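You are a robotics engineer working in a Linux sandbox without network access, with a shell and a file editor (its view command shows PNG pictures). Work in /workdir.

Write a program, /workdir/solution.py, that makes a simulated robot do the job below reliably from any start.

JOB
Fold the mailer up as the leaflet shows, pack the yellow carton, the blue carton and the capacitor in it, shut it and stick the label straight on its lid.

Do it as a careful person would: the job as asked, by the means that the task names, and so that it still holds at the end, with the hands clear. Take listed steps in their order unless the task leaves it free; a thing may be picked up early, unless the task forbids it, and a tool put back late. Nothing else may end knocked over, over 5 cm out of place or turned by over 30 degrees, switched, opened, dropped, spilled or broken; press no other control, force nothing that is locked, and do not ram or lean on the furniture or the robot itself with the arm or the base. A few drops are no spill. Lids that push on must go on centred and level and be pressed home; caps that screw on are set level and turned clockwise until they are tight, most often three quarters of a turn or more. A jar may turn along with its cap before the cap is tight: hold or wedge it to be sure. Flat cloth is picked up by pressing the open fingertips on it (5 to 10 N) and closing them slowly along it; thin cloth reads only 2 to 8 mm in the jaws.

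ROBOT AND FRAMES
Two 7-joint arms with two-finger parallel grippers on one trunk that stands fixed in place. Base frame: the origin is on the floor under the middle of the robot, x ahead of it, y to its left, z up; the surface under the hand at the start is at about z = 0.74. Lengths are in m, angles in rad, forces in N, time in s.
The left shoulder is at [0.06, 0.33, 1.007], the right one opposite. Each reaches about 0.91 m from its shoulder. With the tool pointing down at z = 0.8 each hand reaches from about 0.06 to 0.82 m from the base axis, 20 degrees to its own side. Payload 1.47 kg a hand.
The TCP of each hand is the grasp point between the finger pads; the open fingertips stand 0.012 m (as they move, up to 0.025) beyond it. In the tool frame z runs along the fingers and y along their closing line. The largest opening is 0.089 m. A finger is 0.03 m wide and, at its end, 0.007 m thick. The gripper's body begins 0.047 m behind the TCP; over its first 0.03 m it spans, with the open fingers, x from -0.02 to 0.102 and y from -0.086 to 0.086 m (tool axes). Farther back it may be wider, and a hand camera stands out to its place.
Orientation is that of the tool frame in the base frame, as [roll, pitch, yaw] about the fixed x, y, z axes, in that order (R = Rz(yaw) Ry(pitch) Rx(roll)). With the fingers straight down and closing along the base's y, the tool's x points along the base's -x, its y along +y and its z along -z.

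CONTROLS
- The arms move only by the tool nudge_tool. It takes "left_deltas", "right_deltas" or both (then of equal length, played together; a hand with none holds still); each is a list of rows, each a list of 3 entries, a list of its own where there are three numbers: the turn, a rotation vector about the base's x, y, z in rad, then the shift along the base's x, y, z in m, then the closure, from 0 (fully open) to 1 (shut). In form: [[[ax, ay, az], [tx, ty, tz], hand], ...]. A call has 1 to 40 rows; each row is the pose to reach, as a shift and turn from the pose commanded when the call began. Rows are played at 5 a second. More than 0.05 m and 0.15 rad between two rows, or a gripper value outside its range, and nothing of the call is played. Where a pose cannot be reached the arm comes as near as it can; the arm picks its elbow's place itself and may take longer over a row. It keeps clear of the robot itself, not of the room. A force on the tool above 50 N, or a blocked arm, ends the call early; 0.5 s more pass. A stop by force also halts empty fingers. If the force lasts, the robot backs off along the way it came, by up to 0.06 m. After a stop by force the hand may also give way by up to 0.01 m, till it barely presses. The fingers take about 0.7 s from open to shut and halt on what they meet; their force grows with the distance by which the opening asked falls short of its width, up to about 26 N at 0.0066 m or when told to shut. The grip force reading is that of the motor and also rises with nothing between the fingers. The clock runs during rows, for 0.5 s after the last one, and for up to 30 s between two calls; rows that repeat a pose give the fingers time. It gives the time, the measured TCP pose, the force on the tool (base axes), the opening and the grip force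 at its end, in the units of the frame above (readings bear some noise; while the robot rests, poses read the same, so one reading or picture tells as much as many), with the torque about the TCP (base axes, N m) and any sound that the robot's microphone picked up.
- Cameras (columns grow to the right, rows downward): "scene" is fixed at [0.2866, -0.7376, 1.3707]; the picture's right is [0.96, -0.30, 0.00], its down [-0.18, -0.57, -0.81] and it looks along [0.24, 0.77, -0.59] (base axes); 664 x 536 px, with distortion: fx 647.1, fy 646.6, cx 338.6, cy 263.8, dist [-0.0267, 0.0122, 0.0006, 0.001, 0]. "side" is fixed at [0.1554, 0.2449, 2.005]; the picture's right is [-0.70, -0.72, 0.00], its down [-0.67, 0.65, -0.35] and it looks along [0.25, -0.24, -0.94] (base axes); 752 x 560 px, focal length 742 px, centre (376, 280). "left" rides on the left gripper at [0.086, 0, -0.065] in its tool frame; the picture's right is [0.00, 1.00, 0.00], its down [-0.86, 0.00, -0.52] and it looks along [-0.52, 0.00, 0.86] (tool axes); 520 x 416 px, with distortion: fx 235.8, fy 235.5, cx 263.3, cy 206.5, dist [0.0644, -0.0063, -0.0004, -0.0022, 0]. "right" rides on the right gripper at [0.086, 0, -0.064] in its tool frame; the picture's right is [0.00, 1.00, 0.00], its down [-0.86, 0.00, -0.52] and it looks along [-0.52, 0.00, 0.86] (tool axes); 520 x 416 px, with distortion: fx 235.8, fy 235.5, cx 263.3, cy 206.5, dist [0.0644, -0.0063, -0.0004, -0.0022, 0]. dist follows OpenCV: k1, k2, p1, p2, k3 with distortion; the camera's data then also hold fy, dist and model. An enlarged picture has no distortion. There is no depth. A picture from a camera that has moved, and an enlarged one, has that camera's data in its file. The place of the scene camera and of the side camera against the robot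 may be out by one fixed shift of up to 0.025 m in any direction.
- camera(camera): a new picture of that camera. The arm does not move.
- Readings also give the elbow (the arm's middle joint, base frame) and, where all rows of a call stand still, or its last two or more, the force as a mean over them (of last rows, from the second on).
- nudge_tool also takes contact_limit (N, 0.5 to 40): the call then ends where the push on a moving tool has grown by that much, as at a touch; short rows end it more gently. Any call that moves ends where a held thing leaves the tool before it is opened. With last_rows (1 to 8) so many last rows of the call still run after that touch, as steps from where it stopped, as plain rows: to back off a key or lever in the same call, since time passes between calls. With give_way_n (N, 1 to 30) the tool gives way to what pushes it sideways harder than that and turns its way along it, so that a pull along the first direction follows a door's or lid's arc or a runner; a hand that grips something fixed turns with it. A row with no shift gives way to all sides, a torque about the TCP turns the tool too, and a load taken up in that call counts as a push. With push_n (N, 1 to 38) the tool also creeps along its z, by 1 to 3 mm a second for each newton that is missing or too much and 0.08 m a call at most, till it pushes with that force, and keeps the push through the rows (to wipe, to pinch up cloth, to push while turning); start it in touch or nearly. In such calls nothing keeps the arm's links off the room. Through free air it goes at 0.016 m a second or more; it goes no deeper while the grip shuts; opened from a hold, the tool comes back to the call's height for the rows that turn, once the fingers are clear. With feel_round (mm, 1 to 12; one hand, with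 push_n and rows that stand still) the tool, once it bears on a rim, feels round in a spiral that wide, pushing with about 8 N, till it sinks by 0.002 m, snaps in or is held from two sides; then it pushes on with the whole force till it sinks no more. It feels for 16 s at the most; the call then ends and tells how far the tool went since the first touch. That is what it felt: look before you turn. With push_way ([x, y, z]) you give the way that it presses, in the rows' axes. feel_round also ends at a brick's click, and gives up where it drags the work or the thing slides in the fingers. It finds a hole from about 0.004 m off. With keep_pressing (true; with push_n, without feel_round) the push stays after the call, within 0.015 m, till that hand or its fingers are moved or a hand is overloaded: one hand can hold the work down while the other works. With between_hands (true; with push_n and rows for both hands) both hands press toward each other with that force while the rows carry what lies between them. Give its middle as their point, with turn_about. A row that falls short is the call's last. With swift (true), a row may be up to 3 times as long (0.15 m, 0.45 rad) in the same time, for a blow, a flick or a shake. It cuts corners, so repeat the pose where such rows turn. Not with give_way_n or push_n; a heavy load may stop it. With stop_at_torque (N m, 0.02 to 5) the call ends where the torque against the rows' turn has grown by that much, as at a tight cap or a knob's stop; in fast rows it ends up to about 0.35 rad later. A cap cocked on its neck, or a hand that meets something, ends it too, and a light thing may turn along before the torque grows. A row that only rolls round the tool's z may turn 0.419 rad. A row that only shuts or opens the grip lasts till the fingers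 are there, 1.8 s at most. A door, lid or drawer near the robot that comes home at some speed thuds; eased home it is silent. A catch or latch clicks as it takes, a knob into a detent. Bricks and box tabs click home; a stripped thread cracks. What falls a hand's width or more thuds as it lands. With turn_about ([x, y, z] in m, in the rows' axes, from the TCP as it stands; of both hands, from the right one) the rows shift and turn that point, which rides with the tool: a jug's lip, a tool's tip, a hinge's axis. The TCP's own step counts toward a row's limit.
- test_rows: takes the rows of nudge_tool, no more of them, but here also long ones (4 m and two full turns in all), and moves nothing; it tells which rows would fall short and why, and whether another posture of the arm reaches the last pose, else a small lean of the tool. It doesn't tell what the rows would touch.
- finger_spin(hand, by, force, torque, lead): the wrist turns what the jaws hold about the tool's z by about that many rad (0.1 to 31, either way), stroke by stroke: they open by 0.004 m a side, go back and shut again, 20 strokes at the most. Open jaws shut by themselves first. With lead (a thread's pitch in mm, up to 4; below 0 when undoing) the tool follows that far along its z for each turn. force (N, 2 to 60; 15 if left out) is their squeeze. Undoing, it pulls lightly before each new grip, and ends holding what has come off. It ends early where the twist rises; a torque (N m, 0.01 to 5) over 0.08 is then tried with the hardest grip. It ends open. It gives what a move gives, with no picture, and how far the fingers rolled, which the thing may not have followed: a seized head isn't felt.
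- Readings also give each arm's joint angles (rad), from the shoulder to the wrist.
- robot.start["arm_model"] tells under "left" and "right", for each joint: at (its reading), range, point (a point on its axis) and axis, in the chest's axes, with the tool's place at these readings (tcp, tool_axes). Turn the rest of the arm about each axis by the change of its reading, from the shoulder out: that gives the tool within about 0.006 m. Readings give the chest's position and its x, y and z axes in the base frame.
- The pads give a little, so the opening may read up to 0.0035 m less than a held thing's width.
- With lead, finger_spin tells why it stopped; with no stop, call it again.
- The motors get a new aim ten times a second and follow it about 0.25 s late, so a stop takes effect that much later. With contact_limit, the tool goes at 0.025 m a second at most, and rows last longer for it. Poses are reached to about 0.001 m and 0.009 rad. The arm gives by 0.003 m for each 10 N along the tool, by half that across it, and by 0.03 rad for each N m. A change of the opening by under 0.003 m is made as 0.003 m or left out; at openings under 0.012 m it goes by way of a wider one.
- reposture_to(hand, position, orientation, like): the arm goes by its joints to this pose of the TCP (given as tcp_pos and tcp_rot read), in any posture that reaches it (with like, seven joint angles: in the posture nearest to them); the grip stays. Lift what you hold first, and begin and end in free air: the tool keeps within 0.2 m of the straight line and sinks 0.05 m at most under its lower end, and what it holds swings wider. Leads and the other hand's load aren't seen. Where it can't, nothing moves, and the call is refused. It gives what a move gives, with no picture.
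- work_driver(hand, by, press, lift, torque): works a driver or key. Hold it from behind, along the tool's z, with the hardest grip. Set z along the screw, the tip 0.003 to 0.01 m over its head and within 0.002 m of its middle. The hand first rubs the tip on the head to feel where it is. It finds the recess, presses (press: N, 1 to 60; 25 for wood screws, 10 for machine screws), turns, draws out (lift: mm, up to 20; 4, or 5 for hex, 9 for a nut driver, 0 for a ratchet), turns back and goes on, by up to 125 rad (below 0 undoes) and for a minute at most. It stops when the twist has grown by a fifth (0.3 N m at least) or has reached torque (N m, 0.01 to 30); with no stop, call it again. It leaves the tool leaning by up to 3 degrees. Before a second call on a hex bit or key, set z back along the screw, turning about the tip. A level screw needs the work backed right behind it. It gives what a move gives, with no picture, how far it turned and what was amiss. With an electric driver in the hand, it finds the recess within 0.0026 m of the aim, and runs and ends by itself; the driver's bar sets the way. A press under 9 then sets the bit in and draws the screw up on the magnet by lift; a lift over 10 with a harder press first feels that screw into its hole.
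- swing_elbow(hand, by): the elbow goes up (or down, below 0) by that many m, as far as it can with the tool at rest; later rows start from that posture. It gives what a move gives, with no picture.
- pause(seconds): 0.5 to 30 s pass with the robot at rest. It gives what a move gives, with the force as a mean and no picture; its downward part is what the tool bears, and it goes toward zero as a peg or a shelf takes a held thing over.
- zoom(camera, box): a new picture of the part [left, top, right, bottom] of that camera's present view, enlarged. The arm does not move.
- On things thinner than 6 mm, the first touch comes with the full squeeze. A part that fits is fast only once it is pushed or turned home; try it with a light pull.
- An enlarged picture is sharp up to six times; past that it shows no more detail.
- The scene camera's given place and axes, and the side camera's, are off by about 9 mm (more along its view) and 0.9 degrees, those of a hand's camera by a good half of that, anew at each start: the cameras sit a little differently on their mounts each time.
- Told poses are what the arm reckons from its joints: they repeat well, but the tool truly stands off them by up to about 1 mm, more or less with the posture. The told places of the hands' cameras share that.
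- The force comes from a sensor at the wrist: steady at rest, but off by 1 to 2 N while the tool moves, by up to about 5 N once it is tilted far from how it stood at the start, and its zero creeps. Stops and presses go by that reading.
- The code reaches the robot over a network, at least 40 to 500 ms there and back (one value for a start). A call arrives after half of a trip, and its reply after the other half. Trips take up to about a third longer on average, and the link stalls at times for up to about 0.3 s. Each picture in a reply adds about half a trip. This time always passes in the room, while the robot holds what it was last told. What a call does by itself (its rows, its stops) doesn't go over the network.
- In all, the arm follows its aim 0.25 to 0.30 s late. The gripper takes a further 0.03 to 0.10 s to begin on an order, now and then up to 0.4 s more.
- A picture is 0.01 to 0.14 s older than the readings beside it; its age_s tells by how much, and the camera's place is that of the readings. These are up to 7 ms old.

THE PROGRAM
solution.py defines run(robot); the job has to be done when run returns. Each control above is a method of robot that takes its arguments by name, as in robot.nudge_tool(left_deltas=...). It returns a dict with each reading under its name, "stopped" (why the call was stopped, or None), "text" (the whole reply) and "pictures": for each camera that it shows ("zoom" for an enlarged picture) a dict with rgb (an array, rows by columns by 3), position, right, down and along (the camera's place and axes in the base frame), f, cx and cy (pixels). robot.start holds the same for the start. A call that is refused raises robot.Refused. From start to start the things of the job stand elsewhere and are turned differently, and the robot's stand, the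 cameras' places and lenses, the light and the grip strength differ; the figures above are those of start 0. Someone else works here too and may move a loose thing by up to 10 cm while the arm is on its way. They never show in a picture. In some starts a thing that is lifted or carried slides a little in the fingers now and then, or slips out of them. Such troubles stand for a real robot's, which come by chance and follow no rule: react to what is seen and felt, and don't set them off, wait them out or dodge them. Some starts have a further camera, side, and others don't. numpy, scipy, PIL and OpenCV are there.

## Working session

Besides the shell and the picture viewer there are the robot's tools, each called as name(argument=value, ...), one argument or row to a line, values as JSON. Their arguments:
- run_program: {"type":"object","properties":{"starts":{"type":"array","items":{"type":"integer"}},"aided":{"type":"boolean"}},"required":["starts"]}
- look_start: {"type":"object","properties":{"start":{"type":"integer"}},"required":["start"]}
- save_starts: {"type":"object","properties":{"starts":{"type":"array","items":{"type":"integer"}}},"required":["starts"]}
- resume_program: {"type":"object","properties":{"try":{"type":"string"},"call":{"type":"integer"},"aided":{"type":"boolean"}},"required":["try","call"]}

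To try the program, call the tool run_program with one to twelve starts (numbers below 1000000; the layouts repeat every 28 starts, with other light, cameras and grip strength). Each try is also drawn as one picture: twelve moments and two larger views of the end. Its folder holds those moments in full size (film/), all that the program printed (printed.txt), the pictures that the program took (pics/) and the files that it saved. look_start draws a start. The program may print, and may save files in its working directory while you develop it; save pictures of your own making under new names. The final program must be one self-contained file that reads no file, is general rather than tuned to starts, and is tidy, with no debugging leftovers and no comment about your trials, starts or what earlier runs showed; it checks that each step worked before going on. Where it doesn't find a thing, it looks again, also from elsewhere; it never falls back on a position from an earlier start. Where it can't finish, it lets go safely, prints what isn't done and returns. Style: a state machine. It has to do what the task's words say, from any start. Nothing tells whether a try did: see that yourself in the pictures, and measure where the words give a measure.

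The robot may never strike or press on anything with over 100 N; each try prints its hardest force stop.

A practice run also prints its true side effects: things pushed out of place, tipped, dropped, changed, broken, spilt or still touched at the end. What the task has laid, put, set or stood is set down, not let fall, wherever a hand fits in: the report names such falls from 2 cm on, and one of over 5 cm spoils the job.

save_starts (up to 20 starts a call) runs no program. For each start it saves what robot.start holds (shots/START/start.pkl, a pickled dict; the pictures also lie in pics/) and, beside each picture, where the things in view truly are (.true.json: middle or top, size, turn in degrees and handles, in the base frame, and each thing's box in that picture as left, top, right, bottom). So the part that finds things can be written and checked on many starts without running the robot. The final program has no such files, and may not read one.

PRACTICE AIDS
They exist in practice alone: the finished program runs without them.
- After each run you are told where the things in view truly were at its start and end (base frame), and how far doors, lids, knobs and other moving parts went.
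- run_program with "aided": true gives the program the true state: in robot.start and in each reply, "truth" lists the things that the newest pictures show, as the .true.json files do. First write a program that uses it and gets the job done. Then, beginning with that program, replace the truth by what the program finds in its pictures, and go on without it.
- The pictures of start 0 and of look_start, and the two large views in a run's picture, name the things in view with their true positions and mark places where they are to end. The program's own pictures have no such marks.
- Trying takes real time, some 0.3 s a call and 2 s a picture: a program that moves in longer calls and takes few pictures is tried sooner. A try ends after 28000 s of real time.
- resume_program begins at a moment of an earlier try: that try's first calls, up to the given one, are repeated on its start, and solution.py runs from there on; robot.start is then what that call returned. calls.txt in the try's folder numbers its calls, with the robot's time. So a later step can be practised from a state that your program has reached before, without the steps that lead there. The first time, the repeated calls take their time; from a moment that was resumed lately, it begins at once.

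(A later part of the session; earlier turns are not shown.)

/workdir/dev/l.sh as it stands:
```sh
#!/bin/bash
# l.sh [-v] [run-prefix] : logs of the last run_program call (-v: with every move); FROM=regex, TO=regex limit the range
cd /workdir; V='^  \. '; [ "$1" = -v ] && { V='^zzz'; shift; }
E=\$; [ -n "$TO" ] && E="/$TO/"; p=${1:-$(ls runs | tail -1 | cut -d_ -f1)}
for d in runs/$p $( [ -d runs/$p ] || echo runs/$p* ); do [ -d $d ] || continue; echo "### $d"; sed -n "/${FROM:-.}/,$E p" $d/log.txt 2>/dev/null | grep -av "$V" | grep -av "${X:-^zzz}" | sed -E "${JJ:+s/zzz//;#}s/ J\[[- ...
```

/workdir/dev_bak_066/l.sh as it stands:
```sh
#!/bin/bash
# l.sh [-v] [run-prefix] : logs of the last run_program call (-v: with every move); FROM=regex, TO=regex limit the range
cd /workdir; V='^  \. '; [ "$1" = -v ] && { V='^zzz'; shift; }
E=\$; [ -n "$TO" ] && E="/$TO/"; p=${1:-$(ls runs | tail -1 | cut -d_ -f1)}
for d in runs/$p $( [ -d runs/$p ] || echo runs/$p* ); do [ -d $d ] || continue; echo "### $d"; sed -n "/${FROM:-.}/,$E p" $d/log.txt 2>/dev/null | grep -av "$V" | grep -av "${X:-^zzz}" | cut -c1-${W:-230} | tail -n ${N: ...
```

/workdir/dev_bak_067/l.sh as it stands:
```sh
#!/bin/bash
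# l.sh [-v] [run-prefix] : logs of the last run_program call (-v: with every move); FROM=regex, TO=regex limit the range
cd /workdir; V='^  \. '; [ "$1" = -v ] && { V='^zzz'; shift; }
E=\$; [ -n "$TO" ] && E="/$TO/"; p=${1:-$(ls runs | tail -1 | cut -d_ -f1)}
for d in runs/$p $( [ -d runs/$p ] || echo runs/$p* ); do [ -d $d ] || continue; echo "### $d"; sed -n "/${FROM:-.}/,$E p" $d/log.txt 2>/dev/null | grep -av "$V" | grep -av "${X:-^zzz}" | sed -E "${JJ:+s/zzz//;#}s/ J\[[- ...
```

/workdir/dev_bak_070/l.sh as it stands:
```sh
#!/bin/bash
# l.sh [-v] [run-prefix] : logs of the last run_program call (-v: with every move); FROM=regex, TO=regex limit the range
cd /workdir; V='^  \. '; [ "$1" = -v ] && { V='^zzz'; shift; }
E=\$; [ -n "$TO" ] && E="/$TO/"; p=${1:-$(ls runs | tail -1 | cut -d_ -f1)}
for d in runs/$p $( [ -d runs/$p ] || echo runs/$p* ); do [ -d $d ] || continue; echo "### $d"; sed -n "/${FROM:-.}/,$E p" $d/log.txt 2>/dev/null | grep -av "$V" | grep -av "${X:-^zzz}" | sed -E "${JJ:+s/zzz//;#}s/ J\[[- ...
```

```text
truly, at the end (base frame, m): mailer middle [0.492, 0.072, 0.741], turned -81.0 degrees; yellow carton middle [0.481, 0.116, 0.752], turned -172.0 degrees; mailer inside top [0.496, 0.072, 0.743], turned -81.0 degrees; blue carton middle [0.494, 0.026, 0.751], turned -171.0 degrees; capacitor middle [0.488, 0.072, 0.752], turned -171.0 degrees; label middle [0.495, 0.053, 0.8], turned -82.0 degrees; mailer left wall top middle [0.479, 0.153, 0.801], turned to 90.2 degrees (shut 90.0, open 0.0); mailer right wall top middle [0.505, -0.01, 0.801], turned to 89.7 degrees (shut 90.0, open 0.0); mailer left front ear middle [0.45, 0.149, 0.77], turned to 89.4 degrees (shut 90.0, open 0.0); mailer right front ear middle [0.476, -0.015, 0.77], turned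 to 89.4 degrees (shut 90.0, open 0.0); mailer left outer wall middle [0.479, 0.157, 0.771], turned to 89.5 degrees (shut 90.0, open 0.0); mailer right outer wall middle [0.505, -0.013, 0.771], turned to 89.5 degrees (shut 90.0, open 0.0); mailer left lid wing middle [0.482, 0.144, 0.777], turned to 95.1 degrees (shut 90.0, open 0.0); mailer left inner wall middle [0.48, 0.15, 0.772], turned to 89.1 degrees (shut 90.0, open 0.0); mailer right lid wing middle [0.504, 0.0, 0.777], turned to 93.7 degrees (shut 90.0, open 0.0); mailer right inner wall middle [0.504, -0.006, 0.772], turned to 89.6 degrees (shut 90.0, open 0.0)
truly, parts that move: mailer right outer wall turns from 90 (shut) to 0 (open) degrees: -0 at the start, -0 to 90.3 on the way, 89.5 at the end; mailer right wall top turns from 90 (shut) to 0 (open) degrees: -0 at the start, -0.9 to 98.4 on the way, 89.7 at the end; mailer right inner wall turns from 90 (shut) to 0 (open) degrees: -0 at the start, -0 to 108.9 on the way, 89.6 at the end; mailer right back ear turns from 90 (shut) to 0 (open) degrees: 0 at the start, -22.3 to 141.5 on the way, 89.5 at the end; mailer right front ear turns from 90 (shut) to 0 (open) degrees: -0 at the start, -5.8 to 148.1 on the way, 89.4 at the end; mailer left front ear turns from 90 (shut) to 0 (open) degrees: -0 at the start, -5.8 to 147.3 on the way, 89.4 at the end; mailer right lid wing turns from 90 (shut) to 0 (open) degrees: 0 at the start, 0 to 159.8 on the way, 93.7 at the end; mailer back wall turns from 90 (shut) to 0 (open) degrees: -0 at the start, -0 to 146 on the way, 91.2 at the end
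align: stopped in row 7 (left hand): the held thing left the tool; the commanded pose is now the measured one
The mailer is folded, packed, shut and labelled.

start 8: the program ran to its end; ended at 951 s after 351 calls; force stops 0; side effects: none; picture: runs/071_start8/film.png
truly, at the start (base frame, m): mailer middle [0.573, 0.042, 0.741], turned -89.0 degrees; yellow carton middle [0.768, 0.21, 0.749], turned -19.0 degrees; mailer inside top [0.577, 0.042, 0.743], turned -89.0 degrees; blue carton middle [0.614, 0.344, 0.748], turned 11.0 degrees; capacitor middle [0.444, 0.248, 0.749], turned -7.0 degrees; label middle [0.608, -0.274, 0.816], turned -84.0 degrees; mailer right front ear middle [0.496, -0.065, 0.741], turned to -0.0 degrees (shut 90.0, open 0.0); mailer front wall middle [0.492, 0.04, 0.741], turned to 0.0 degrees (shut 90.0, open 0.0); mailer left front ear middle [0.491, 0.145, 0.741], turned to -0.0 degrees (shut 90.0, open 0.0); mailer right wall top middle [0.577, -0.106, 0.741], turned to -0.0 degrees (shut 90.0, open 0.0); mailer right outer wall middle [0.576, -0.073, 0.741], turned to -0.0 degrees (shut 90.0, open 0.0); mailer right inner wall middle [0.577, -0.138, 0.741], turned to -0.0 degrees (shut 90.0, open 0.0); mailer left inner wall middle [0.568, 0.222, 0.741], turned to -0.0 degrees (shut 90.0, open 0.0); mailer left wall top middle [0.569, 0.19, 0.741], turned to -0.0 degrees (shut 90.0, open 0.0); mailer left outer wall middle [0.57, 0.158, 0.741], turned to -0.0 degrees (shut 90.0, open 0.0); mailer right back ear middle [0.655, -0.061, 0.741], turned to 0.0 degrees (shut 90.0, open 0.0)
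truly, at the end (base frame, m): mailer middle [0.495, -0.024, 0.741], turned -93.0 degrees; yellow carton middle [0.49, 0.027, 0.752], turned -2.0 degrees; mailer inside top [0.499, -0.024, 0.743], turned -93.0 degrees; blue carton middle [0.483, -0.069, 0.751], turned -93.0 degrees; capacitor middle [0.486, -0.02, 0.752], turned 177.0 degrees; label middle [0.494, -0.043, 0.8], turned -93.0 degrees; mailer left wall top middle [0.5, 0.059, 0.801], turned to 89.9 degrees (shut 90.0, open 0.0); mailer right wall top middle [0.49, -0.106, 0.8], turned to 91.0 degrees (shut 90.0, open 0.0); mailer left front ear middle [0.47, 0.06, 0.77], turned to 89.4 degrees (shut 90.0, open 0.0); mailer left outer wall middle [0.5, 0.062, 0.771], turned to 89.5 degrees (shut 90.0, open 0.0); mailer left lid wing middle [0.5, 0.049, 0.777], turned to 94.2 degrees (shut 90.0, open 0.0); mailer left inner wall middle [0.499, 0.055, 0.772], turned to 89.4 degrees (shut 90.0, open 0.0); mailer right front ear middle [0.461, -0.105, 0.77], turned to 89.4 degrees (shut 90.0, open 0.0); mailer right outer wall middle [0.49, -0.11, 0.771], turned to 89.5 degrees (shut 90.0, open 0.0); mailer left back ear middle [0.528, 0.057, 0.769], turned to 89.5 degrees (shut 90.0, open 0.0); mailer right lid wing middle [0.492, -0.097, 0.777], turned to 93.9 degrees (shut 90.0, open 0.0)
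truly, parts that move: mailer right front ear turns from 90 (shut) to 0 (open) degrees: -0 at the start, -6.7 to 149.9 on the way, 89.4 at the end; mailer front wall turns from 90 (shut) to 0 (open) degrees: 0 at the start, 0 to 139.6 on the way, 89.3 at the end; mailer left front ear turns from 90 (shut) to 0 (open) degrees: -0 at the start, -6.7 to 148.9 on the way, 89.4 at the end; mailer right wall top turns from 90 (shut) to 0 (open) degrees: -0 at the start, -0.9 to 99.4 on the way, 91 at the end; mailer right outer wall turns from 90 (shut) to 0 (open) degrees: -0 at the start, -0 to 90.4 on the way, 89.5 at the end; mailer right inner wall turns from 90 (shut) to 0 (open) degrees: -0 at the start, -0 to 107.9 on the way, 88.3 at the end; mailer left inner wall turns from 90 (shut) to 0 (open) degrees: -0 at the start, -0 to 109.1 on the way, 89.4 at the end; mailer left wall top turns from 90 (shut) to 0 (open) degrees: -0 at the start, -0.1 to 97.9 on the way, 89.9 at the end
The mailer is folded, packed, shut and labelled.

start 10: the program ran to its end; ended at 943 s after 360 calls; force stops 1, the hardest at 52 N; side effects: none; picture: runs/071_start10/film.png
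truly, at the start (base frame, m): mailer middle [0.588, -0.036, 0.741], turned -14.0 degrees; yellow carton middle [0.833, 0.113, 0.749], turned 136.0 degrees; mailer inside top [0.589, -0.033, 0.743], turned -14.0 degrees; blue carton middle [0.484, 0.304, 0.748], turned -12.0 degrees; capacitor middle [0.497, 0.22, 0.749], turned -108.0 degrees; label middle [0.681, -0.244, 0.816], turned -105.0 degrees; label feeder middle [0.728, -0.257, 0.777], turned -105.0 degrees; mailer front wall middle [0.569, -0.115, 0.741], turned to 0.0 degrees (shut 90.0, open 0.0); mailer right front ear middle [0.672, -0.139, 0.741], turned to -0.0 degrees (shut 90.0, open 0.0); mailer left lid wing middle [0.533, 0.142, 0.741], turned to 0.0 degrees (shut 90.0, open 0.0); mailer left front ear middle [0.468, -0.089, 0.741], turned to -0.0 degrees (shut 90.0, open 0.0); mailer tuck flap middle [0.644, 0.193, 0.741], turned to -0.0 degrees (shut 90.0, open 0.0); mailer left back ear middle [0.505, 0.066, 0.741], turned to 0.0 degrees (shut 90.0, open 0.0); mailer right outer wall middle [0.701, -0.064, 0.741], turned to -0.0 degrees (shut 90.0, open 0.0); mailer lid middle [0.626, 0.119, 0.741], turned to -0.0 degrees (shut 90.0, open 0.0); mailer right wall top middle [0.733, -0.072, 0.741], turned to -0.0 degrees (shut 90.0, open 0.0)
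truly, at the end (base frame, m): mailer middle [0.525, -0.023, 0.741], turned -97.0 degrees; yellow carton middle [0.726, 0.282, 0.749], turned 136.0 degrees; mailer inside top [0.529, -0.023, 0.743], turned -97.0 degrees; blue carton middle [0.484, 0.304, 0.748], turned -12.0 degrees; capacitor middle [0.571, 0.309, 0.749], turned -108.0 degrees; label middle [0.681, -0.244, 0.816], turned -105.0 degrees; mailer tuck flap middle [0.555, -0.026, 0.913], turned to -24.0 degrees (shut 90.0, open 0.0); mailer right lid wing middle [0.548, -0.108, 0.834], turned to 69.0 degrees (shut 90.0, open 0.0); mailer left lid wing middle [0.587, 0.067, 0.842], turned to 0.4 degrees (shut 90.0, open 0.0); mailer left inner wall middle [0.536, 0.07, 0.802], turned to 59.9 degrees (shut 90.0, open 0.0); mailer lid middle [0.576, -0.029, 0.842], turned to 45.0 degrees (shut 90.0, open 0.0); mailer right inner wall middle [0.509, -0.161, 0.793], turned to 37.6 degrees (shut 90.0, open 0.0); mailer left wall top middle [0.54, 0.098, 0.791], turned to 52.3 degrees (shut 90.0, open 0.0); mailer left front ear middle [0.501, 0.064, 0.773], turned to 87.0 degrees (shut 90.0, open 0.0); mailer right front ear middle [0.482, -0.102, 0.773], turned to 85.8 degrees (shut 90.0, open 0.0); mailer left outer wall middle [0.537, 0.081, 0.765], turned to 51.3 degrees (shut 90.0, open 0.0)
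truly, parts that move: mailer front wall turns from 90 (shut) to 0 (open) degrees: 0 at the start, 0 to 139.4 on the way, 80.4 at the end; mailer right front ear turns from 90 (shut) to 0 (open) degrees: -0 at the start, -6.7 to 147.1 on the way, 85.8 at the end; mailer left lid wing turns from 90 (shut) to 0 (open) degrees: 0 at the start, 0 to 0.6 on the way, 0.4 at the end; mailer left front ear turns from 90 (shut) to 0 (open) degrees: -0 at the start, -6.7 to 148.9 on the way, 87 at the end; mailer tuck flap turns from 90 (shut) to 0 (open) degrees: -0 at the start, -24 to 1.4 on the way, -24 at the end; mailer left back ear turns from 90 (shut) to 0 (open) degrees: 0 at the start, -19.3 to 143.7 on the way, 78.4 at the end; mailer right outer wall turns from 90 (shut) to 0 (open) degrees: -0 at the start, -0 to 90.4 on the way, 16.3 at the end; mailer lid turns from 90 (shut) to 0 (open) degrees: -0 at the start, -2.5 to 45.9 on the way, 45 at the end
right lock: the side wall has not locked
right lock: the side wall has not locked
right lock: the side wall has not locked
right lock: stopped in row 37 (right hand): the force on the tool passed its limit at 52 N (the readings are f
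right lock: the mailer does not look as it should

start 11: the program ran to its end; ended at 984 s after 390 calls; force stops 1, the hardest at 50 N; side effects: none; picture: runs/071_start11/film.png
truly, at the start (base frame, m): mailer middle [0.597, 0.13, 0.741], turned 152.0 degrees; yellow carton middle [0.561, 0.48, 0.749], turned 149.0 degrees; mailer inside top [0.595, 0.127, 0.743], turned 152.0 degrees; blue carton middle [0.691, 0.353, 0.748], turned 123.0 degrees; capacitor middle [0.52, 0.334, 0.749], turned 99.0 degrees; label middle [0.509, -0.194, 0.816], turned -112.0 degrees; mailer right lid wing middle [0.437, 0.034, 0.741], turned to 0.0 degrees (shut 90.0, open 0.0); mailer lid middle [0.521, -0.011, 0.741], turned to -0.0 degrees (shut 90.0, open 0.0); mailer tuck flap middle [0.486, -0.078, 0.741], turned to -0.0 degrees (shut 90.0, open 0.0); mailer back wall middle [0.559, 0.058, 0.741], turned to -0.0 degrees (shut 90.0, open 0.0); mailer right back ear middle [0.467, 0.109, 0.741], turned to 0.0 degrees (shut 90.0, open 0.0); mailer left lid wing middle [0.606, -0.057, 0.741], turned to 0.0 degrees (shut 90.0, open 0.0); label feeder middle [0.554, -0.212, 0.777], turned -112.0 degrees; mailer left back ear middle [0.652, 0.011, 0.741], turned to 0.0 degrees (shut 90.0, open 0.0); mailer right outer wall middle [0.495, 0.184, 0.741], turned to -0.0 degrees (shut 90.0, open 0.0); mailer right wall top middle [0.466, 0.2, 0.741], turned to -0.0 degrees (shut 90.0, open 0.0)
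truly, at the end (base frame, m): mailer middle [0.532, 0.213, 0.741], turned -87.0 degrees; yellow carton middle [0.525, 0.258, 0.752], turned 3.0 degrees; mailer inside top [0.536, 0.213, 0.743], turned -87.0 degrees; blue carton middle [0.529, 0.168, 0.751], turned 93.0 degrees; capacitor middle [0.527, 0.214, 0.752], turned 3.0 degrees; label middle [0.509, -0.194, 0.816], turned -112.0 degrees; mailer right lid wing middle [0.568, 0.141, 0.851], turned to 93.3 degrees (shut 90.0, open 0.0); mailer right wall top middle [0.536, 0.13, 0.801], turned to 89.4 degrees (shut 90.0, open 0.0); mailer tuck flap middle [0.587, 0.215, 0.926], turned to 1.1 degrees (shut 90.0, open 0.0); mailer lid middle [0.586, 0.215, 0.85], turned to -1.1 degrees (shut 90.0, open 0.0); mailer right front ear middle [0.506, 0.129, 0.77], turned to 89.4 degrees (shut 90.0, open 0.0); mailer right inner wall middle [0.535, 0.134, 0.772], turned to 89.9 degrees (shut 90.0, open 0.0); mailer right outer wall middle [0.536, 0.127, 0.771], turned to 89.5 degrees (shut 90.0, open 0.0); mailer right back ear middle [0.565, 0.132, 0.77], turned to 89.4 degrees (shut 90.0, open 0.0); mailer front wall middle [0.48, 0.21, 0.771], turned to 89.5 degrees (shut 90.0, open 0.0); mailer back wall middle [0.584, 0.215, 0.771], turned to 89.3 degrees (shut 90.0, open 0.0)
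truly, parts that move: mailer right lid wing turns from 90 (shut) to 0 (open) degrees: 0 at the start, 0 to 159.2 on the way, 93.3 at the end; mailer lid turns from 90 (shut) to 0 (open) degrees: -0 at the start, -5 to 6.3 on the way, -1.1 at the end; mailer tuck flap turns from 90 (shut) to 0 (open) degrees: -0 at the start, -0 to 1.2 on the way, 1.1 at the end; mailer back wall turns from 90 (shut) to 0 (open) degrees: -0 at the start, -0 to 145.4 on the way, 89.3 at the end; mailer right back ear turns from 90 (shut) to 0 (open) degrees: 0 at the start, -20.7 to 141.6 on the way, 89.4 at the end; mailer left lid wing turns from 90 (shut) to 0 (open) degrees: 0 at the start, 0 to 1.7 on the way, 1.2 at the end; mailer left back ear turns from 90 (shut) to 0 (open) degrees: 0 at the start, -20.7 to 145.9 on the way, 89.4 at the end; mailer right outer wall turns from 90 (shut) to 0 (open) degrees: -0 at the start, -0.1 to 90.4 on the way, 89.5 at the end
crease: left hand out of reach, approached as far as the arm can: row 30 (row 30: the arm would meet the robot
left wing: right hand out of reach, approached as far as the arm can: row 1 (row 1: joint 1 at its end (1 is a
left wing: right hand out of reach, approached as far as the arm can: row 1 (row 1: joint 1 at its end (1 is a
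left wing: right hand out of reach, approached as far as the arm can: row 1 (row 1: joint 1 at its end (1 is a
left wing: right hand out of reach, approached as far as the arm can: row 9 (row 9: joint 1 at its end (1 is a

start 14: the program ran to its end; ended at 992 s after 416 calls; force stops 0; side effects: none; picture: runs/071_start14/film.png
truly, at the start (base frame, m): mailer middle [0.535, 0.114, 0.741], turned -73.0 degrees; yellow carton middle [0.65, 0.439, 0.749], turned -115.0 degrees; mailer inside top [0.538, 0.115, 0.743], turned -73.0 degrees; blue carton middle [0.549, 0.424, 0.748], turned 122.0 degrees; capacitor middle [0.759, 0.404, 0.749], turned -47.0 degrees; label middle [0.583, -0.226, 0.816], turned -95.0 degrees; mailer right front ear middle [0.489, -0.009, 0.741], turned to -0.0 degrees (shut 90.0, open 0.0); mailer right wall top middle [0.578, -0.028, 0.741], turned to -0.0 degrees (shut 90.0, open 0.0); mailer right outer wall middle [0.568, 0.004, 0.741], turned to -0.0 degrees (shut 90.0, open 0.0); mailer right inner wall middle [0.587, -0.058, 0.741], turned to -0.0 degrees (shut 90.0, open 0.0); mailer front wall middle [0.457, 0.091, 0.741], turned to 0.0 degrees (shut 90.0, open 0.0); mailer left inner wall middle [0.482, 0.287, 0.741], turned to -0.0 degrees (shut 90.0, open 0.0); mailer left wall top middle [0.491, 0.256, 0.741], turned to -0.0 degrees (shut 90.0, open 0.0); label feeder middle [0.632, -0.23, 0.777], turned -95.0 degrees; mailer right back ear middle [0.641, 0.037, 0.741], turned to 0.0 degrees (shut 90.0, open 0.0); mailer left outer wall middle [0.501, 0.225, 0.741], turned to -0.0 degrees (shut 90.0, open 0.0)
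truly, at the end (base frame, m): mailer middle [0.527, 0.177, 0.741], turned -76.0 degrees; yellow carton middle [0.514, 0.221, 0.752], turned -168.0 degrees; mailer inside top [0.531, 0.178, 0.743], turned -76.0 degrees; blue carton middle [0.534, 0.128, 0.751], turned 104.0 degrees; capacitor middle [0.522, 0.175, 0.752], turned 13.0 degrees; label middle [0.531, 0.156, 0.8], turned -76.0 degrees; mailer right wall top middle [0.547, 0.096, 0.8], turned to 93.2 degrees (shut 90.0, open 0.0); mailer left wall top middle [0.507, 0.257, 0.8], turned to 92.6 degrees (shut 90.0, open 0.0); mailer right front ear middle [0.519, 0.089, 0.77], turned to 89.4 degrees (shut 90.0, open 0.0); mailer right outer wall middle [0.548, 0.093, 0.771], turned to 89.5 degrees (shut 90.0, open 0.0); mailer left front ear middle [0.479, 0.25, 0.77], turned to 89.4 degrees (shut 90.0, open 0.0); mailer right lid wing middle [0.546, 0.105, 0.777], turned to 91.2 degrees (shut 90.0, open 0.0); mailer right inner wall middle [0.546, 0.1, 0.771], turned to 86.1 degrees (shut 90.0, open 0.0); mailer left outer wall middle [0.506, 0.26, 0.771], turned to 89.5 degrees (shut 90.0, open 0.0); mailer left lid wing middle [0.511, 0.247, 0.777], turned to 94.9 degrees (shut 90.0, open 0.0); mailer left inner wall middle [0.508, 0.253, 0.772], turned to 86.7 degrees (shut 90.0, open 0.0)
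truly, parts that move: mailer right front ear turns from 90 (shut) to 0 (open) degrees: -0 at the start, -5.9 to 156.7 on the way, 89.4 at the end; mailer right wall top turns from 90 (shut) to 0 (open) degrees: -0 at the start, -0.9 to 99.3 on the way, 93.2 at the end; mailer right outer wall turns from 90 (shut) to 0 (open) degrees: -0 at the start, -0 to 90.4 on the way, 89.5 at the end; mailer right inner wall turns from 90 (shut) to 0 (open) degrees: -0 at the start, -0 to 109.2 on the way, 86.1 at the end; mailer front wall turns from 90 (shut) to 0 (open) degrees: 0 at the start, 0 to 138.9 on the way, 89.3 at the end; mailer left inner wall turns from 90 (shut) to 0 (open) degrees: -0 at the start, -0 to 108 on the way, 86.7 at the end; mailer left wall top turns from 90 (shut) to 0 (open) degrees: -0 at the start, -0.2 to 97.8 on the way, 92.6 at the end; mailer right back ear turns from 90 (shut) to 0 (open) degrees: 0 at the start, -20 to 139 on the way, 89.5 at the end
align: stopped in row 6 (left hand): the held thing left the tool; the commanded pose is now the measured one
crease: left hand out of reach, approached as far as the arm can: row 1 (row 1: the arm would meet the robot's
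capacitor: stopped in row 13 (left hand): the held thing left the tool; the commanded pose is now the measured
The mailer is folded, packed, shut and labelled.

start 15: the program ran to its end; ended at 1067 s after 437 calls; force stops 0; side effects: sp label is still touched; picture: runs/071_start15/film.png
truly, at the start (base frame, m): mailer middle [0.686, -0.009, 0.741], turned 112.0 degrees; yellow carton middle [0.707, 0.251, 0.749], turned -150.0 degrees; mailer inside top [0.682, -0.011, 0.743], turned 112.0 degrees; blue carton middle [0.617, 0.355, 0.748], turned 32.0 degrees; capacitor middle [0.473, 0.133, 0.749], turned 57.0 degrees; label middle [0.593, -0.321, 0.816], turned -124.0 degrees; mailer tuck flap middle [0.467, -0.098, 0.741], turned to -0.0 degrees (shut 90.0, open 0.0); mailer right inner wall middle [0.618, 0.158, 0.741], turned to -0.0 degrees (shut 90.0, open 0.0); mailer right wall top middle [0.63, 0.128, 0.741], turned to -0.0 degrees (shut 90.0, open 0.0); mailer lid middle [0.537, -0.069, 0.741], turned to -0.0 degrees (shut 90.0, open 0.0); mailer left lid wing middle [0.573, -0.158, 0.741], turned to 0.0 degrees (shut 90.0, open 0.0); mailer right back ear middle [0.573, 0.058, 0.741], turned to 0.0 degrees (shut 90.0, open 0.0); mailer right lid wing middle [0.501, 0.02, 0.741], turned to 0.0 degrees (shut 90.0, open 0.0); mailer right outer wall middle [0.642, 0.098, 0.741], turned to -0.0 degrees (shut 90.0, open 0.0); mailer back wall middle [0.61, -0.04, 0.741], turned to -0.0 degrees (shut 90.0, open 0.0); mailer left back ear middle [0.651, -0.136, 0.741], turned to 0.0 degrees (shut 90.0, open 0.0)
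truly, at the end (base frame, m): mailer middle [0.483, 0.007, 0.741], turned -88.0 degrees; yellow carton middle [0.481, 0.055, 0.752], turned -178.0 degrees; mailer inside top [0.487, 0.007, 0.743], turned -88.0 degrees; blue carton middle [0.48, -0.04, 0.751], turned -87.0 degrees; capacitor middle [0.48, 0.008, 0.752], turned 2.0 degrees; label middle [0.483, -0.012, 0.8], turned -88.0 degrees; mailer lid middle [0.483, 0.007, 0.798], turned to 91.4 degrees (shut 90.0, open 0.0); mailer back wall middle [0.534, 0.009, 0.771], turned to 91.1 degrees (shut 90.0, open 0.0); mailer right wall top middle [0.486, -0.076, 0.8], turned to 92.2 degrees (shut 90.0, open 0.0); mailer right lid wing middle [0.487, -0.066, 0.777], turned to 94.5 degrees (shut 90.0, open 0.0); mailer right inner wall middle [0.486, -0.072, 0.772], turned to 87.1 degrees (shut 90.0, open 0.0); mailer right back ear middle [0.515, -0.074, 0.769], turned to 89.4 degrees (shut 90.0, open 0.0); mailer right outer wall middle [0.486, -0.079, 0.771], turned to 89.5 degrees (shut 90.0, open 0.0); mailer tuck flap middle [0.434, 0.005, 0.77], turned to 88.1 degrees (shut 90.0, open 0.0); mailer front wall middle [0.431, 0.005, 0.771], turned to 89.3 degrees (shut 90.0, open 0.0); mailer right front ear middle [0.457, -0.077, 0.77], turned to 89.4 degrees (shut 90.0, open 0.0)
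truly, parts that move: mailer tuck flap turns from 90 (shut) to 0 (open) degrees: -0 at the start, -0.3 to 128.3 on the way, 88.1 at the end; mailer right inner wall turns from 90 (shut) to 0 (open) degrees: -0 at the start, -0 to 108.5 on the way, 87.1 at the end; mailer right wall top turns from 90 (shut) to 0 (open) degrees: -0 at the start, -0.9 to 99.3 on the way, 92.2 at the end; mailer lid turns from 90 (shut) to 0 (open) degrees: -0 at the start, -5.2 to 91.5 on the way, 91.4 at the end; mailer left lid wing turns from 90 (shut) to 0 (open) degrees: 0 at the start, -0.1 to 160.5 on the way, 94.1 at the end; mailer right back ear turns from 90 (shut) to 0 (open) degrees: 0 at the start, -24.9 to 139.5 on the way, 89.4 at the end; mailer right lid wing turns from 90 (shut) to 0 (open) degrees: 0 at the start, 0 to 161.6 on the way, 94.5 at the end; mailer right outer wall turns from 90 (shut) to 0 (open) degrees: -0 at the start, -0 to 90.4 on the way, 89.5 at the end
align: the capacitor is not between the fingers
blue: stopped in row 17 (left hand): the held thing left the tool; the commanded pose is now the measured one
stick: stopped in row 2 (left hand): the arm was blocked (arm near the other arm); the commanded pose is now t
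stick: stopped in row 1 (left hand): the arm was blocked (hand on something outside); the commanded pose is no
stick: stopped in row 1 (left hand): the arm was blocked (hand on something outside); the commanded pose is no

start 18: the program ran to its end; ended at 878 s after 320 calls; force stops 0; side effects: sp box front is still touched; sp box flap is still touched; sp box lid is still touched; sp box right dust is still touched; picture: runs/071_start18/film.png
truly, at the start (base frame, m): mailer middle [0.54, 0.087, 0.741], turned -169.0 degrees; yellow carton middle [0.697, 0.317, 0.749], turned 19.0 degrees; mailer inside top [0.541, 0.083, 0.743], turned -169.0 degrees; blue carton middle [0.531, 0.278, 0.748], turned -70.0 degrees; capacitor middle [0.504, 0.37, 0.749], turned -169.0 degrees; label middle [0.434, -0.291, 0.816], turned -80.0 degrees; mailer right lid wing middle [0.477, -0.089, 0.741], turned to 0.0 degrees (shut 90.0, open 0.0); mailer right back ear middle [0.453, -0.011, 0.741], turned to 0.0 degrees (shut 90.0, open 0.0); mailer lid middle [0.571, -0.07, 0.741], turned to -0.0 degrees (shut 90.0, open 0.0); mailer back wall middle [0.556, 0.008, 0.741], turned to -0.0 degrees (shut 90.0, open 0.0); mailer tuck flap middle [0.586, -0.144, 0.741], turned to -0.0 degrees (shut 90.0, open 0.0); label feeder middle [0.482, -0.282, 0.777], turned -80.0 degrees; mailer right outer wall middle [0.427, 0.065, 0.741], turned to -0.0 degrees (shut 90.0, open 0.0); mailer right wall top middle [0.395, 0.059, 0.741], turned to -0.0 degrees (shut 90.0, open 0.0); mailer right inner wall middle [0.363, 0.053, 0.741], turned to -0.0 degrees (shut 90.0, open 0.0); mailer right front ear middle [0.422, 0.145, 0.741], turned to -0.0 degrees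 (shut 90.0, open 0.0)
truly, at the end (base frame, m): mailer middle [0.515, 0.165, 0.742], turned -74.0 degrees; yellow carton middle [0.672, 0.4, 0.749], turned 20.0 degrees; mailer inside top [0.519, 0.166, 0.743], turned -74.0 degrees; blue carton middle [0.582, 0.42, 0.748], turned -70.0 degrees; capacitor middle [0.645, 0.466, 0.749], turned -168.0 degrees; label middle [0.434, -0.291, 0.816], turned -80.0 degrees; mailer right lid wing middle [0.579, 0.104, 0.854], turned to -85.7 degrees (shut 90.0, open 0.0); mailer left front ear middle [0.463, 0.236, 0.77], turned to 89.4 degrees (shut 90.0, open 0.0); mailer front wall middle [0.464, 0.15, 0.771], turned to 88.0 degrees (shut 90.0, open 0.0); mailer right inner wall middle [0.544, 0.06, 0.807], turned to 43.3 degrees (shut 90.0, open 0.0); mailer left wall top middle [0.492, 0.244, 0.801], turned to 87.1 degrees (shut 90.0, open 0.0); mailer left inner wall middle [0.493, 0.241, 0.772], turned to 92.2 degrees (shut 90.0, open 0.0); mailer left outer wall middle [0.491, 0.247, 0.771], turned to 89.5 degrees (shut 90.0, open 0.0); mailer right wall top middle [0.55, 0.04, 0.784], turned to 52.9 degrees (shut 90.0, open 0.0); mailer left back ear middle [0.521, 0.252, 0.771], turned to 89.4 degrees (shut 90.0, open 0.0); mailer lid middle [0.541, 0.172, 0.843], turned to 34.9 degrees (shut 90.0, open 0.0)
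truly, parts that move: mailer right lid wing turns from 90 (shut) to 0 (open) degrees: 0 at the start, -111.7 to 163.4 on the way, -85.7 at the end; mailer right back ear turns from 90 (shut) to 0 (open) degrees: 0 at the start, -26.1 to 142.3 on the way, 83 at the end; mailer lid turns from 90 (shut) to 0 (open) degrees: -0 at the start, -2 to 43.3 on the way, 34.9 at the end; mailer back wall turns from 90 (shut) to 0 (open) degrees: -0 at the start, -0 to 147.3 on the way, 90.1 at the end; mailer tuck flap turns from 90 (shut) to 0 (open) degrees: -0 at the start, -8.2 to 2.4 on the way, 2.1 at the end; mailer right outer wall turns from 90 (shut) to 0 (open) degrees: -0 at the start, -0.1 to 90.4 on the way, 41.7 at the end; mailer right wall top turns from 90 (shut) to 0 (open) degrees: -0 at the start, -0.9 to 99.2 on the way, 52.9 at the end; mailer right inner wall turns from 90 (shut) to 0 (open) degrees: -0 at the start, -0 to 84.3 on the way, 43.3 at the end
right lock: the side wall has not locked
right lock: stopped in row 37 (right hand): the arm was blocked; the commanded pose is now the measured one
right lock: stopped in row 37 (right hand): the arm was blocked; the commanded pose is now the measured one
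right lock: stopped in row 37 (right hand): the arm was blocked; the commanded pose is now the measured one
right lock: stopped in row 37 (right hand): the arm was blocked; the commanded pose is now the measured one
```

```bash
cd /workdir; for s in 10 18; do FROM='== right side' TO='^!!' W=250 dev/l.sh -v 071_start$s | sed -E 's/ \[[-0-9.,]*\] g3\.[0-9] \|/ |/' | tail -n +9; done
```

```text
  . 196 t549 ease l [-46.2,-53,34.2] [-0.6,0.8,1.4] g2.7 | 
  . 197 t550 raise_side l [-51.2,-53.6,39] [0.8,0,0.6] g2.7 r [245,-0.6,10.5] [-0.2,0.2,0.1] g0.0 | 
  . 198 t552 raise_side r [210.2,-0.1,10.2] [-0,0.2,-0.2] g0.0 | 
  . 199 t553 raise_side l [-46.1,-52.1,34] | Rin=5 Rtop=6 Rout=10 
  . 200 t556 bear l [-46.2,-52.8,34] [-0.9,1.2,11.6] g2.7 | 
  . 201 t560 raise_side l [-46.8,-53.1,33.9] [-0.9,0.9,11.6] g2.7 r [237.9,-0.4,161.8] [-0.3,0.4,-0.1] g0.0 | 
  . 202 t564 view_from l [-46.6,-53.2,33.9] [-1,1.2,12] g2.7 r [55.4,-24.1,276.3] [-0,0.2,0.1] g0.0 | 
  look 203 r sup 0.92 err [-0.6,0.9,-0.7] Rout=29/10 moved [-1.3,0.8,-0.3]
== right lock call 203 t564 real976 J [32,19,1,127,38,26,87] [76,-5,-52,112,12,62,-130]
  . 204 t572 roll_side l [-44.8,-54.4,33.8] [-1.2,1,11.9] g2.7 r [100.6,126.4,159.7] [-0.1,0.4,-0.1] g0.0 | F=90 M [1.6,-0.9,-0.3] 
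  . 205 t581 roll_side l [-45.8,-54.2,33.5] [-2.7,0.1,12.6] g3.1 r [40.8,-0.7,80.7] [0,-0.1,0.4] g0.0 | Rin=12 Rw=162 Rtop=61 lid=-2 Rout=90 
  . 206 t582 roll_side l [-45.7,-54.2,33.5] [-2.3,0.3,12.3] g3.1 r [69.8,-0.5,74.2] [0.3,0.1,0.8] g64.4 | Rin=9 Rtop=75 Rw=125 Rout=87 Rbe=89 
  . 207 t585 roll_side l [-45.6,-54.1,33.4] [-1.6,2.1,11.1] g3.1 r [67.8,0.9,35.4] [0.5,-5,13.8] g39.4 | Rtop=99 Rin=31 Rout=90 Rfe=90 F=88 
  . 208 t587 roll_side l [-45.4,-54,33.3] [-2.3,1.5,12.6] g3.1 r [71.1,3.3,30] [4.7,-15.3,37.4] g32.0 | Rtop=95 Rin=49 
  . 209 t589 roll_side l [-45.4,-53.9,33] [-2.1,2.4,11.6] g3.1 r [77.8,4,29.1] [4.4,-17.2,44.1] g18.3 | Rtop=82 Rin=83 
  . 210 t591 roll_side l [-45.3,-54,33] [-2,1.8,12.1] g3.1 r [75,6,28] [0.7,-10.4,33.7] g26.1 | Rin=71 Ltop=87 Lin=93 
  . 211 t592 roll_side l [-44.5,-54.3,32.9] [-0.4,1.1,11.3] g2.7 r [83,-1.3,75.3] [-0.1,0.3,0] g25.4 | Rin=46 Rw=86 Rtop=61 Rout=70 Rfe=87 M [1.6,-0.9,-0.3] 
  . 212 t594 roll_side l [-44.5,-54.2,32.9] [0.1,2.5,10.9] g2.7 r [78.7,0.5,71.7] [-1.5,-3.2,9.3] g2.7 | Rout=65 M [1.6,-0.9,-0.3] 
  . 213 t597 bear l [-44.4,-54.2,32.6] [0.1,1,12.6] g2.7 r [80.2,-3.5,64.2] [-1.4,-5.7,12] g2.7 | Rin=49 Rtop=66 M [1.6,-0.9,-0.3] 
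  . 214 t598 ease l [-44.1,-54,32.4] [0.5,3.1,10.7] g2.7 r [80.2,-2.5,66.4] [-1.9,-4.5,2.7] g2.7 | Rout=61 M [1.6,-0.9,-0.3] 
  . 215 t600 roll_side l [-44,-54,32.4] [-0.1,2.2,12.2] g2.7 r [79.6,1.8,70.8] [-1.9,-4.3,7.7] g2.7 | Rbe=83 M [1.6,-0.9,-0.3] 
  . 216 t604 bear l [-43.7,-54,32.1] [0.8,3,11.2] g2.7 r [78.8,0.1,64.7] [-3.1,-4.2,25.4] g2.7 | Rin=58 Rtop=58 M [1.6,-0.9,-0.3] 
  . 217 t606 ease l [-43.8,-54,31.9] [0.6,2.5,11] g2.7 r [80.1,-0.8,66.3] [-2.4,-5.4,3.7] g2.7 | Rin=54 Rtop=60 Rout=58 M [1.6,-0.9,-0.3] 
  * 218 t607 roll_side l [-43,-55.4,30.2] [2.9,1.4,9.7] g3.1 r [122.6,-27.2,159.1] [-0.2,0.5,0] g0.0 | F=90 Rw=24 Rin=44 Rtop=57 M [8.8,-3.5,-0.3] stopped in row 5 (right hand): the held thing left the tool
  . 219 t608 roll_side l [-43.1,-55.3,29.8] [3,0.6,11.7] g2.7 r [120.5,-30.4,160] [-0.1,0.4,0.1] g0.0 | M [8.8,-3.5,-0.3] 
  . 220 t611 rest l [-42.9,-55.2,29] [2.3,0.5,11.3] g2.7 r [232.8,-100.7,259.7] [-0.5,-0,0.1] g0.0 | M [7.7,-2.6,-0.3] 
  . 221 t612 ease l [-44,-55,28.6] [1.3,0.3,0.8] g2.7 | M [6.7,-2.6,-0.3] 
  . 222 t614 back_out l [-44.2,-54.9,29.7] [0.6,0.5,-0.4] g32.8 | M [3.8,-3.7,-1.3] 
  . 223 t615 back_out l [-60,-56,72] [0.4,0.3,-0.3] g32.8 | M [3.8,-3.7,-1.3] 
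  . 224 t617 rise l [-59.9,-55.6,240.7] [0.3,0.5,-0.5] g32.8 | M [3.8,-3.7,-1.3] 
  . 225 t619 rest l [-228.2,-98,261] [0.3,0.5,-0.5] g0.0 | Rout=50 M [3.8,-3.7,-1.3] 
  . 226 t624 view_from l [-102.5,-31.2,258.7] [0.1,0.4,-0.2] g0.0 r [102.7,-31,257.7] [-0.2,0.2,0.3] g0.0 | M [3.8,-3.7,-1.3] 
  look 228 lr sup 1.00 err [-1,2.2,0.4] Rout=49/50 Rtop=56/57 Rin=60/44 moved [2.8,-1.5,-0.9]
!! right lock: the side wall has not locked
17:46:41
  look 206 r sup 0.98 err [-0.7,2.1,0.5] moved [0.1,3.4,0.9]
  . 207 t577 raise_side l [-45.4,-55.6,34.9] [1,-0.4,10.9] g2.9 r [245,0.3,70.2] [0.1,-0.4,-0.3] g0.0 | M [0.7,-2.1,-0.5] 
  . 208 t578 ease l [-45.6,-55.2,36.5] [0,0.1,0.4] g2.9 | M [0.7,-2.1,-0.5] 
  . 209 t580 raise_side l [-50.8,-55.3,41.5] [0.3,0.7,0.7] g2.9 r [244.9,0.3,10.4] [0.6,-0.3,-0.9] g0.0 | M [-0.3,-1.9,-0.5] 
  . 210 t581 raise_side r [208.6,-0,10.7] [0.2,-0.6,-0.2] g0.0 | M [-0.3,-1.9,-0.5] 
  . 211 t583 raise_side l [-45.6,-55.5,36.7] [-1.1,0.3,0.5] g2.9 | Rin=6 Rtop=6 Rout=11 M [0.7,-2.1,-0.5] 
  . 212 t586 bear l [-45.5,-55.5,34.9] | M [0.7,-2.1,-0.5] 
  . 213 t590 raise_side l [-47.1,-55.2,34.8] [-1.9,0.2,10.7] g2.9 r [236.6,-0.2,163] [0.1,-0.4,-0.7] g0.0 | M [-1.3,-1.8,-0.5] 
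  . 214 t592 rest l [-46.9,-55.2,34.8] [-0.6,0.4,11.4] g2.9 r [236.7,-75.7,259.6] [0.6,-0.1,-0.4] g0.0 | M [-0.3,-1.9,-0.5] 
  . repo 215 r 1 [50,7,-22,100,3,74,-72] [45,7,-17,100,2,74,-140] 2.3s
  . 216 t597 view_from l [-46.7,-55.2,34.8] [-0.8,-0.2,11.5] g2.9 r [60.5,-17.4,277.1] [0.4,-0.5,-1] g0.0 | M [-0.3,-1.9,-0.5] 
  look 217 r sup 0.92 err [-0.8,2.4,-0.1] Rout=29/11 moved [-1.2,0.4,-0.6]
== right lock call 217 t597 real983 J [-13,9,25,142,36,25,77] [47,26,-14,74,23,73,-138]
  . 218 t605 roll_side l [-44.7,-56.4,34.9] [-0.2,-0.3,11] g2.9 r [100.4,126.7,160.6] [0.1,-0.6,-0.3] g0.0 | F=90 Rw=10 B=90 M [1.8,-2.5,0.1] 
  . 219 t613 roll_side l [-47.2,-55.6,34.6] [-4.9,-0.3,11.6] g3.2 r [40.6,-0.6,82.1] [0.9,0.7,1.2] g0.0 | Rin=13 Rw=163 Rtop=59 lid=-2 Rout=90 M [-2.1,-1.9,0.1] 
  . 220 t615 roll_side l [-46.8,-55.6,34.6] [-4.4,-0.1,11.6] g2.9 r [70.2,-0.3,75] [0.6,-0.1,-0.4] g64.3 | Rin=9 Rtop=74 Rw=127 Rout=87 Rbe=89 M [-1.1,-2,0.1] 
  . 221 t617 roll_side l [-46.4,-55.3,34.6] [-3,0.8,11] g3.2 r [67.8,1.1,35.6] [0.2,-3.1,8.7] g38.4 | Rtop=99 Rin=31 Rout=90 Rfe=90 F=87 Rw=106 
  . 222 t619 roll_side l [-46.1,-54.9,34.6] [-2.3,1.2,11.5] g3.2 r [71.4,4.9,31.7] [4.6,-9.6,26.3] g30.7 | Rtop=96 Rin=48 
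  . 223 t622 roll_side l [-46.1,-55,34.3] [-2.1,1.7,11.4] g3.2 r [78.6,5.2,31] [3.6,-9.4,30.2] g17.3 | Rtop=82 Rin=84 
  . 224 t623 roll_side l [-46,-55,34.3] [-2.1,1.4,11.8] g3.2 r [77.4,6.3,30.1] [1.1,-6.4,25.3] g25.3 | Rin=74 
  . 225 t625 roll_side l [-44.9,-55.8,34.3] [-2.3,0.6,11.4] g2.9 r [83.4,-0.5,75.7] [0.4,-0.1,-0.9] g25.3 | Rin=48 Rw=86 Rtop=61 Rout=66 Rfe=87 
  . 226 t626 roll_side l [-44.6,-55.8,34.4] [-0.9,1.8,12.2] g2.9 r [79.2,1.3,74.3] [-1,-2.4,8] g2.9 | Rout=63 Rbe=86 M [0.8,-2.4,0.1] 
  . 227 t629 bear l [-44.6,-55.9,34.3] [-0.8,1.7,11.8] g2.9 r [79.5,-2,66.2] [-1.1,-5.1,11.5] g2.9 | Rtop=64 Rout=60 M [0.8,-2.4,0.1] 
  . 228 t631 ease l [-44.3,-55.6,34.3] [0.1,1.5,11.8] g2.9 r [79.4,-1.3,67.1] [-0.7,-5.6,4.2] g2.9 | 
  . 229 t633 roll_side l [-44.1,-55.4,34.1] [0.5,1.7,12.2] g2.9 r [79.9,0.4,69.1] [-1.5,-5.3,6.2] g2.9 | Rbe=83 
  . 230 t636 bear l [-44,-55.4,33.6] [1.1,2.2,11] g2.9 r [78.8,-0.6,64.6] [-3.2,-6.2,25.5] g2.9 | Rin=58 Rtop=58 Rout=58 M [2,-1.5,0.1] 
  . 231 t638 ease l [-43.8,-55.3,33.4] [0.7,1.7,11.9] g3.2 r [79,-0.3,66] [-1.6,-7.6,9.2] g2.9 | Rin=56 M [2,-1.5,0.1] 
  * 232 t640 roll_side l [-43.6,-55.4,35] [0.8,1.4,12.6] g3.2 r [124.7,-28.4,152.5] [0.5,-0.7,-0.5] g0.0 | F=90 Rin=44 Rtop=54 Rw=19 Rout=50 M [8.9,-2.5,-0.9] stopped in row 5 (right hand): the held thing left the tool
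  . 233 t641 roll_side l [-43.8,-55.4,35] [1,1.2,12] g2.9 r [119.8,-30.5,160.4] [0.2,-0.2,-1.1] g0.0 | B=87 M [8.9,-2.5,-0.9] 
  . 234 t643 rest l [-44,-55.6,35] [0.2,0.4,12.4] g2.9 r [239.7,-74.2,260.2] [0.3,-0.4,-0.5] g0.0 | M [8.9,-2.5,-0.9] 
  . 235 t645 ease l [-43.2,-56.5,36.2] [-0.1,0.2,0.3] g2.9 | M [8.8,-3.5,-0.9] 
  . 236 t646 back_out l [-43.3,-56.3,37.1] [-0.1,0.6,0.7] g32.8 | M [2.7,-3.6,-0.9] 
  . 237 t648 back_out l [-59.4,-58.1,79] [-0.1,0.5,0.8] g32.8 | M [2.7,-3.6,-0.9] 
  . 238 t650 rise l [-59.5,-58.1,240] [-0.5,0.1,0.6] g32.8 | M [2.7,-3.6,-0.9] 
  . 239 t652 rest l [-218.3,-122.2,260.3] [0.3,0.1,0.8] g0.0 | M [2.7,-3.6,-0.9] 
  . 240 t657 view_from l [-96.1,-42.9,259.9] [-0.2,0.3,0.5] g0.0 r [106,-19.6,259.5] [0.4,0,-0.4] g0.0 | M [2.7,-3.6,-0.9] 
  look 242 lr sup 0.95 err [-1.3,-0.5,-0.2] Rout=50/50 Rtop=50/54 Rin=153/44 moved [1.3,-4.2,-1.1]
!! right lock: the side wall has not locked
17:46:41
```

```bash
cd /workdir && for d in runs/071_* runs/070_*; do echo -n "$d: "; for st in left right; do sed -n "/== $st lock/,/^== [a-z]* *[a-z]* call/p" $d/log.txt | awk 'NR>1 && /^==/{exit} {print}' | grep -a -o ' \([LR]w\|lid\|B\)=[-0-9]*' | tr -d '\n'; echo -n " || "; done; echo; done; grep -a 'look.*Rout=' runs/071_start{1,5,6}/log.txt | cut -c1-150; JJ=1 FROM='== right lock' TO='^!!' W=300 dev/l.sh -v 071_start10 | head -4;  JJ=1 FROM='== right lock' W=300 dev/l.sh -v 071_start5 | head -5
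```

```text
runs/071_start1:  B=85 B=88 ||  B=90 || 
runs/071_start10:  B=85 B=88 ||  Rw=162 lid=-2 Rw=125 Rw=86 Rw=24 || 
runs/071_start11:  B=85 B=88 ||  B=90 lid=6 lid=1 || 
runs/071_start13:  ||  || 
runs/071_start14:  B=85 B=88 ||  || 
runs/071_start15:  B=86 B=88 ||  || 
runs/071_start18:  B=87 ||  Rw=10 B=90 Rw=163 lid=-2 Rw=127 Rw=106 Rw=86 Rw=19 B=87 || 
runs/071_start21:  B=88 B=86 B=88 ||  B=90 || 
runs/071_start5:  B=84 B=88 ||  || 
runs/071_start6:  B=86 B=88 ||  || 
runs/071_start8:  B=87 ||  B=91 || 
runs/071_start9:  ||  || 
runs/070_start1:  B=86 B=88 ||  || 
runs/070_start12:  B=86 B=88 ||  || 
runs/070_start13:  ||  || 
runs/070_start2:  B=86 B=88 ||  || 
runs/070_start21:  B=88 ||  B=90 || 
runs/070_start4:  B=86 ||  || 
runs/070_start7:  B=86 B=88 ||  || 
runs/070_start9:  ||  || 
runs/071_start1/log.txt:  look 156 r sup 0.97 err [-0.7,-1,-0.2] Rout=30/10 moved [-1.3,0,-0.3]
runs/071_start1/log.txt:  look 177 lr sup 0.99 err [0.6,-0.4,0.1] Rout=89/90 Rtop=95/92 Rin=88/87 moved [0.4,-0.5,0.3]
runs/071_start5/log.txt:  look 185 r sup 0.96 err [1.9,1.3,0] Rout=29/9 moved [-1.2,0.5,-0.1]
runs/071_start5/log.txt:  look 206 lr sup 1.00 err [0.4,1.1,0.5] Rout=89/90 Rtop=96/91 Rin=88/89 moved [-1.5,-1.2,0.5]
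runs/071_start6/log.txt:  look 234 r sup 0.97 err [-1,-1.1,-0] Rout=29/10 moved [-0.3,0.5,-0.7]
runs/071_start6/log.txt:  look 257 lr sup 1.00 err [0.7,-0,0.3] Rout=89/90 Rtop=95/90 Rin=88/89 moved [0.7,0.1,0.4]
### runs/071_start10
== right lock call 203 t564 real976 J [32,19,1,127,38,26,87] [76,-5,-52,112,12,62,-130]
  . 204 t572 roll_side l [-44.8,-54.4,33.8] [-1.2,1,11.9] g2.7 J[32,19,1,127,38,26,86] r [100.6,126.4,159.7] [-0.1,0.4,-0.1] g0.0 J[37,35,-44,98,76,74,-125] | F=90 M [1.6,-0.9,-0.3] 
  . 205 t581 roll_side l [-45.8,-54.2,33.5] [-2.7,0.1,12.6] g3.1 J[32,19,1,127,38,26,87] r [40.8,-0.7,80.7] [0,-0.1,0.4] g0.0 J[74,25,-46,116,22,43,-162] | Rin=12 Rw=162 Rtop=61 lid=-2 Rout=90 
### runs/071_start5
== right lock call 185 t478 real852 J [23,17,7,131,37,25,85] [93,1,-69,108,18,63,-135]
  . 186 t486 roll_side l [-45.7,-54.4,32.2] [-0.5,0.5,12] g3.1 J[23,17,7,131,37,25,85] r [100.3,126.2,160.5] [0.3,-0.7,-0.2] g0.0 J[42,38,-48,96,79,75,-124] | F=89 M [-2.9,-1.3,1] 
  . 187 t494 roll_side l [-46.8,-54.4,31.4] [-2.4,-0.8,12.8] g3.1 J[23,17,7,130,37,25,85] r [40.8,0.1,81.5] [1.1,0.6,1] g0.0 J[79,30,-51,112,28,47,-164] | Rin=11 Rtop=58 Rout=90 M [-3.9,-1.3,1] 
  . 188 t496 roll_side l [-46.8,-54.3,31.3] [-2.3,-0.6,12.7] g3.1 J[23,17,7,130,37,25,85] r [69.7,-0.3,75.1] [0.3,0.5,1.2] g64.3 J[77,29,-50,116,28,43,-167] | Rtop=68 Rfe=90 M [-3.9,-1.3,1] 
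```

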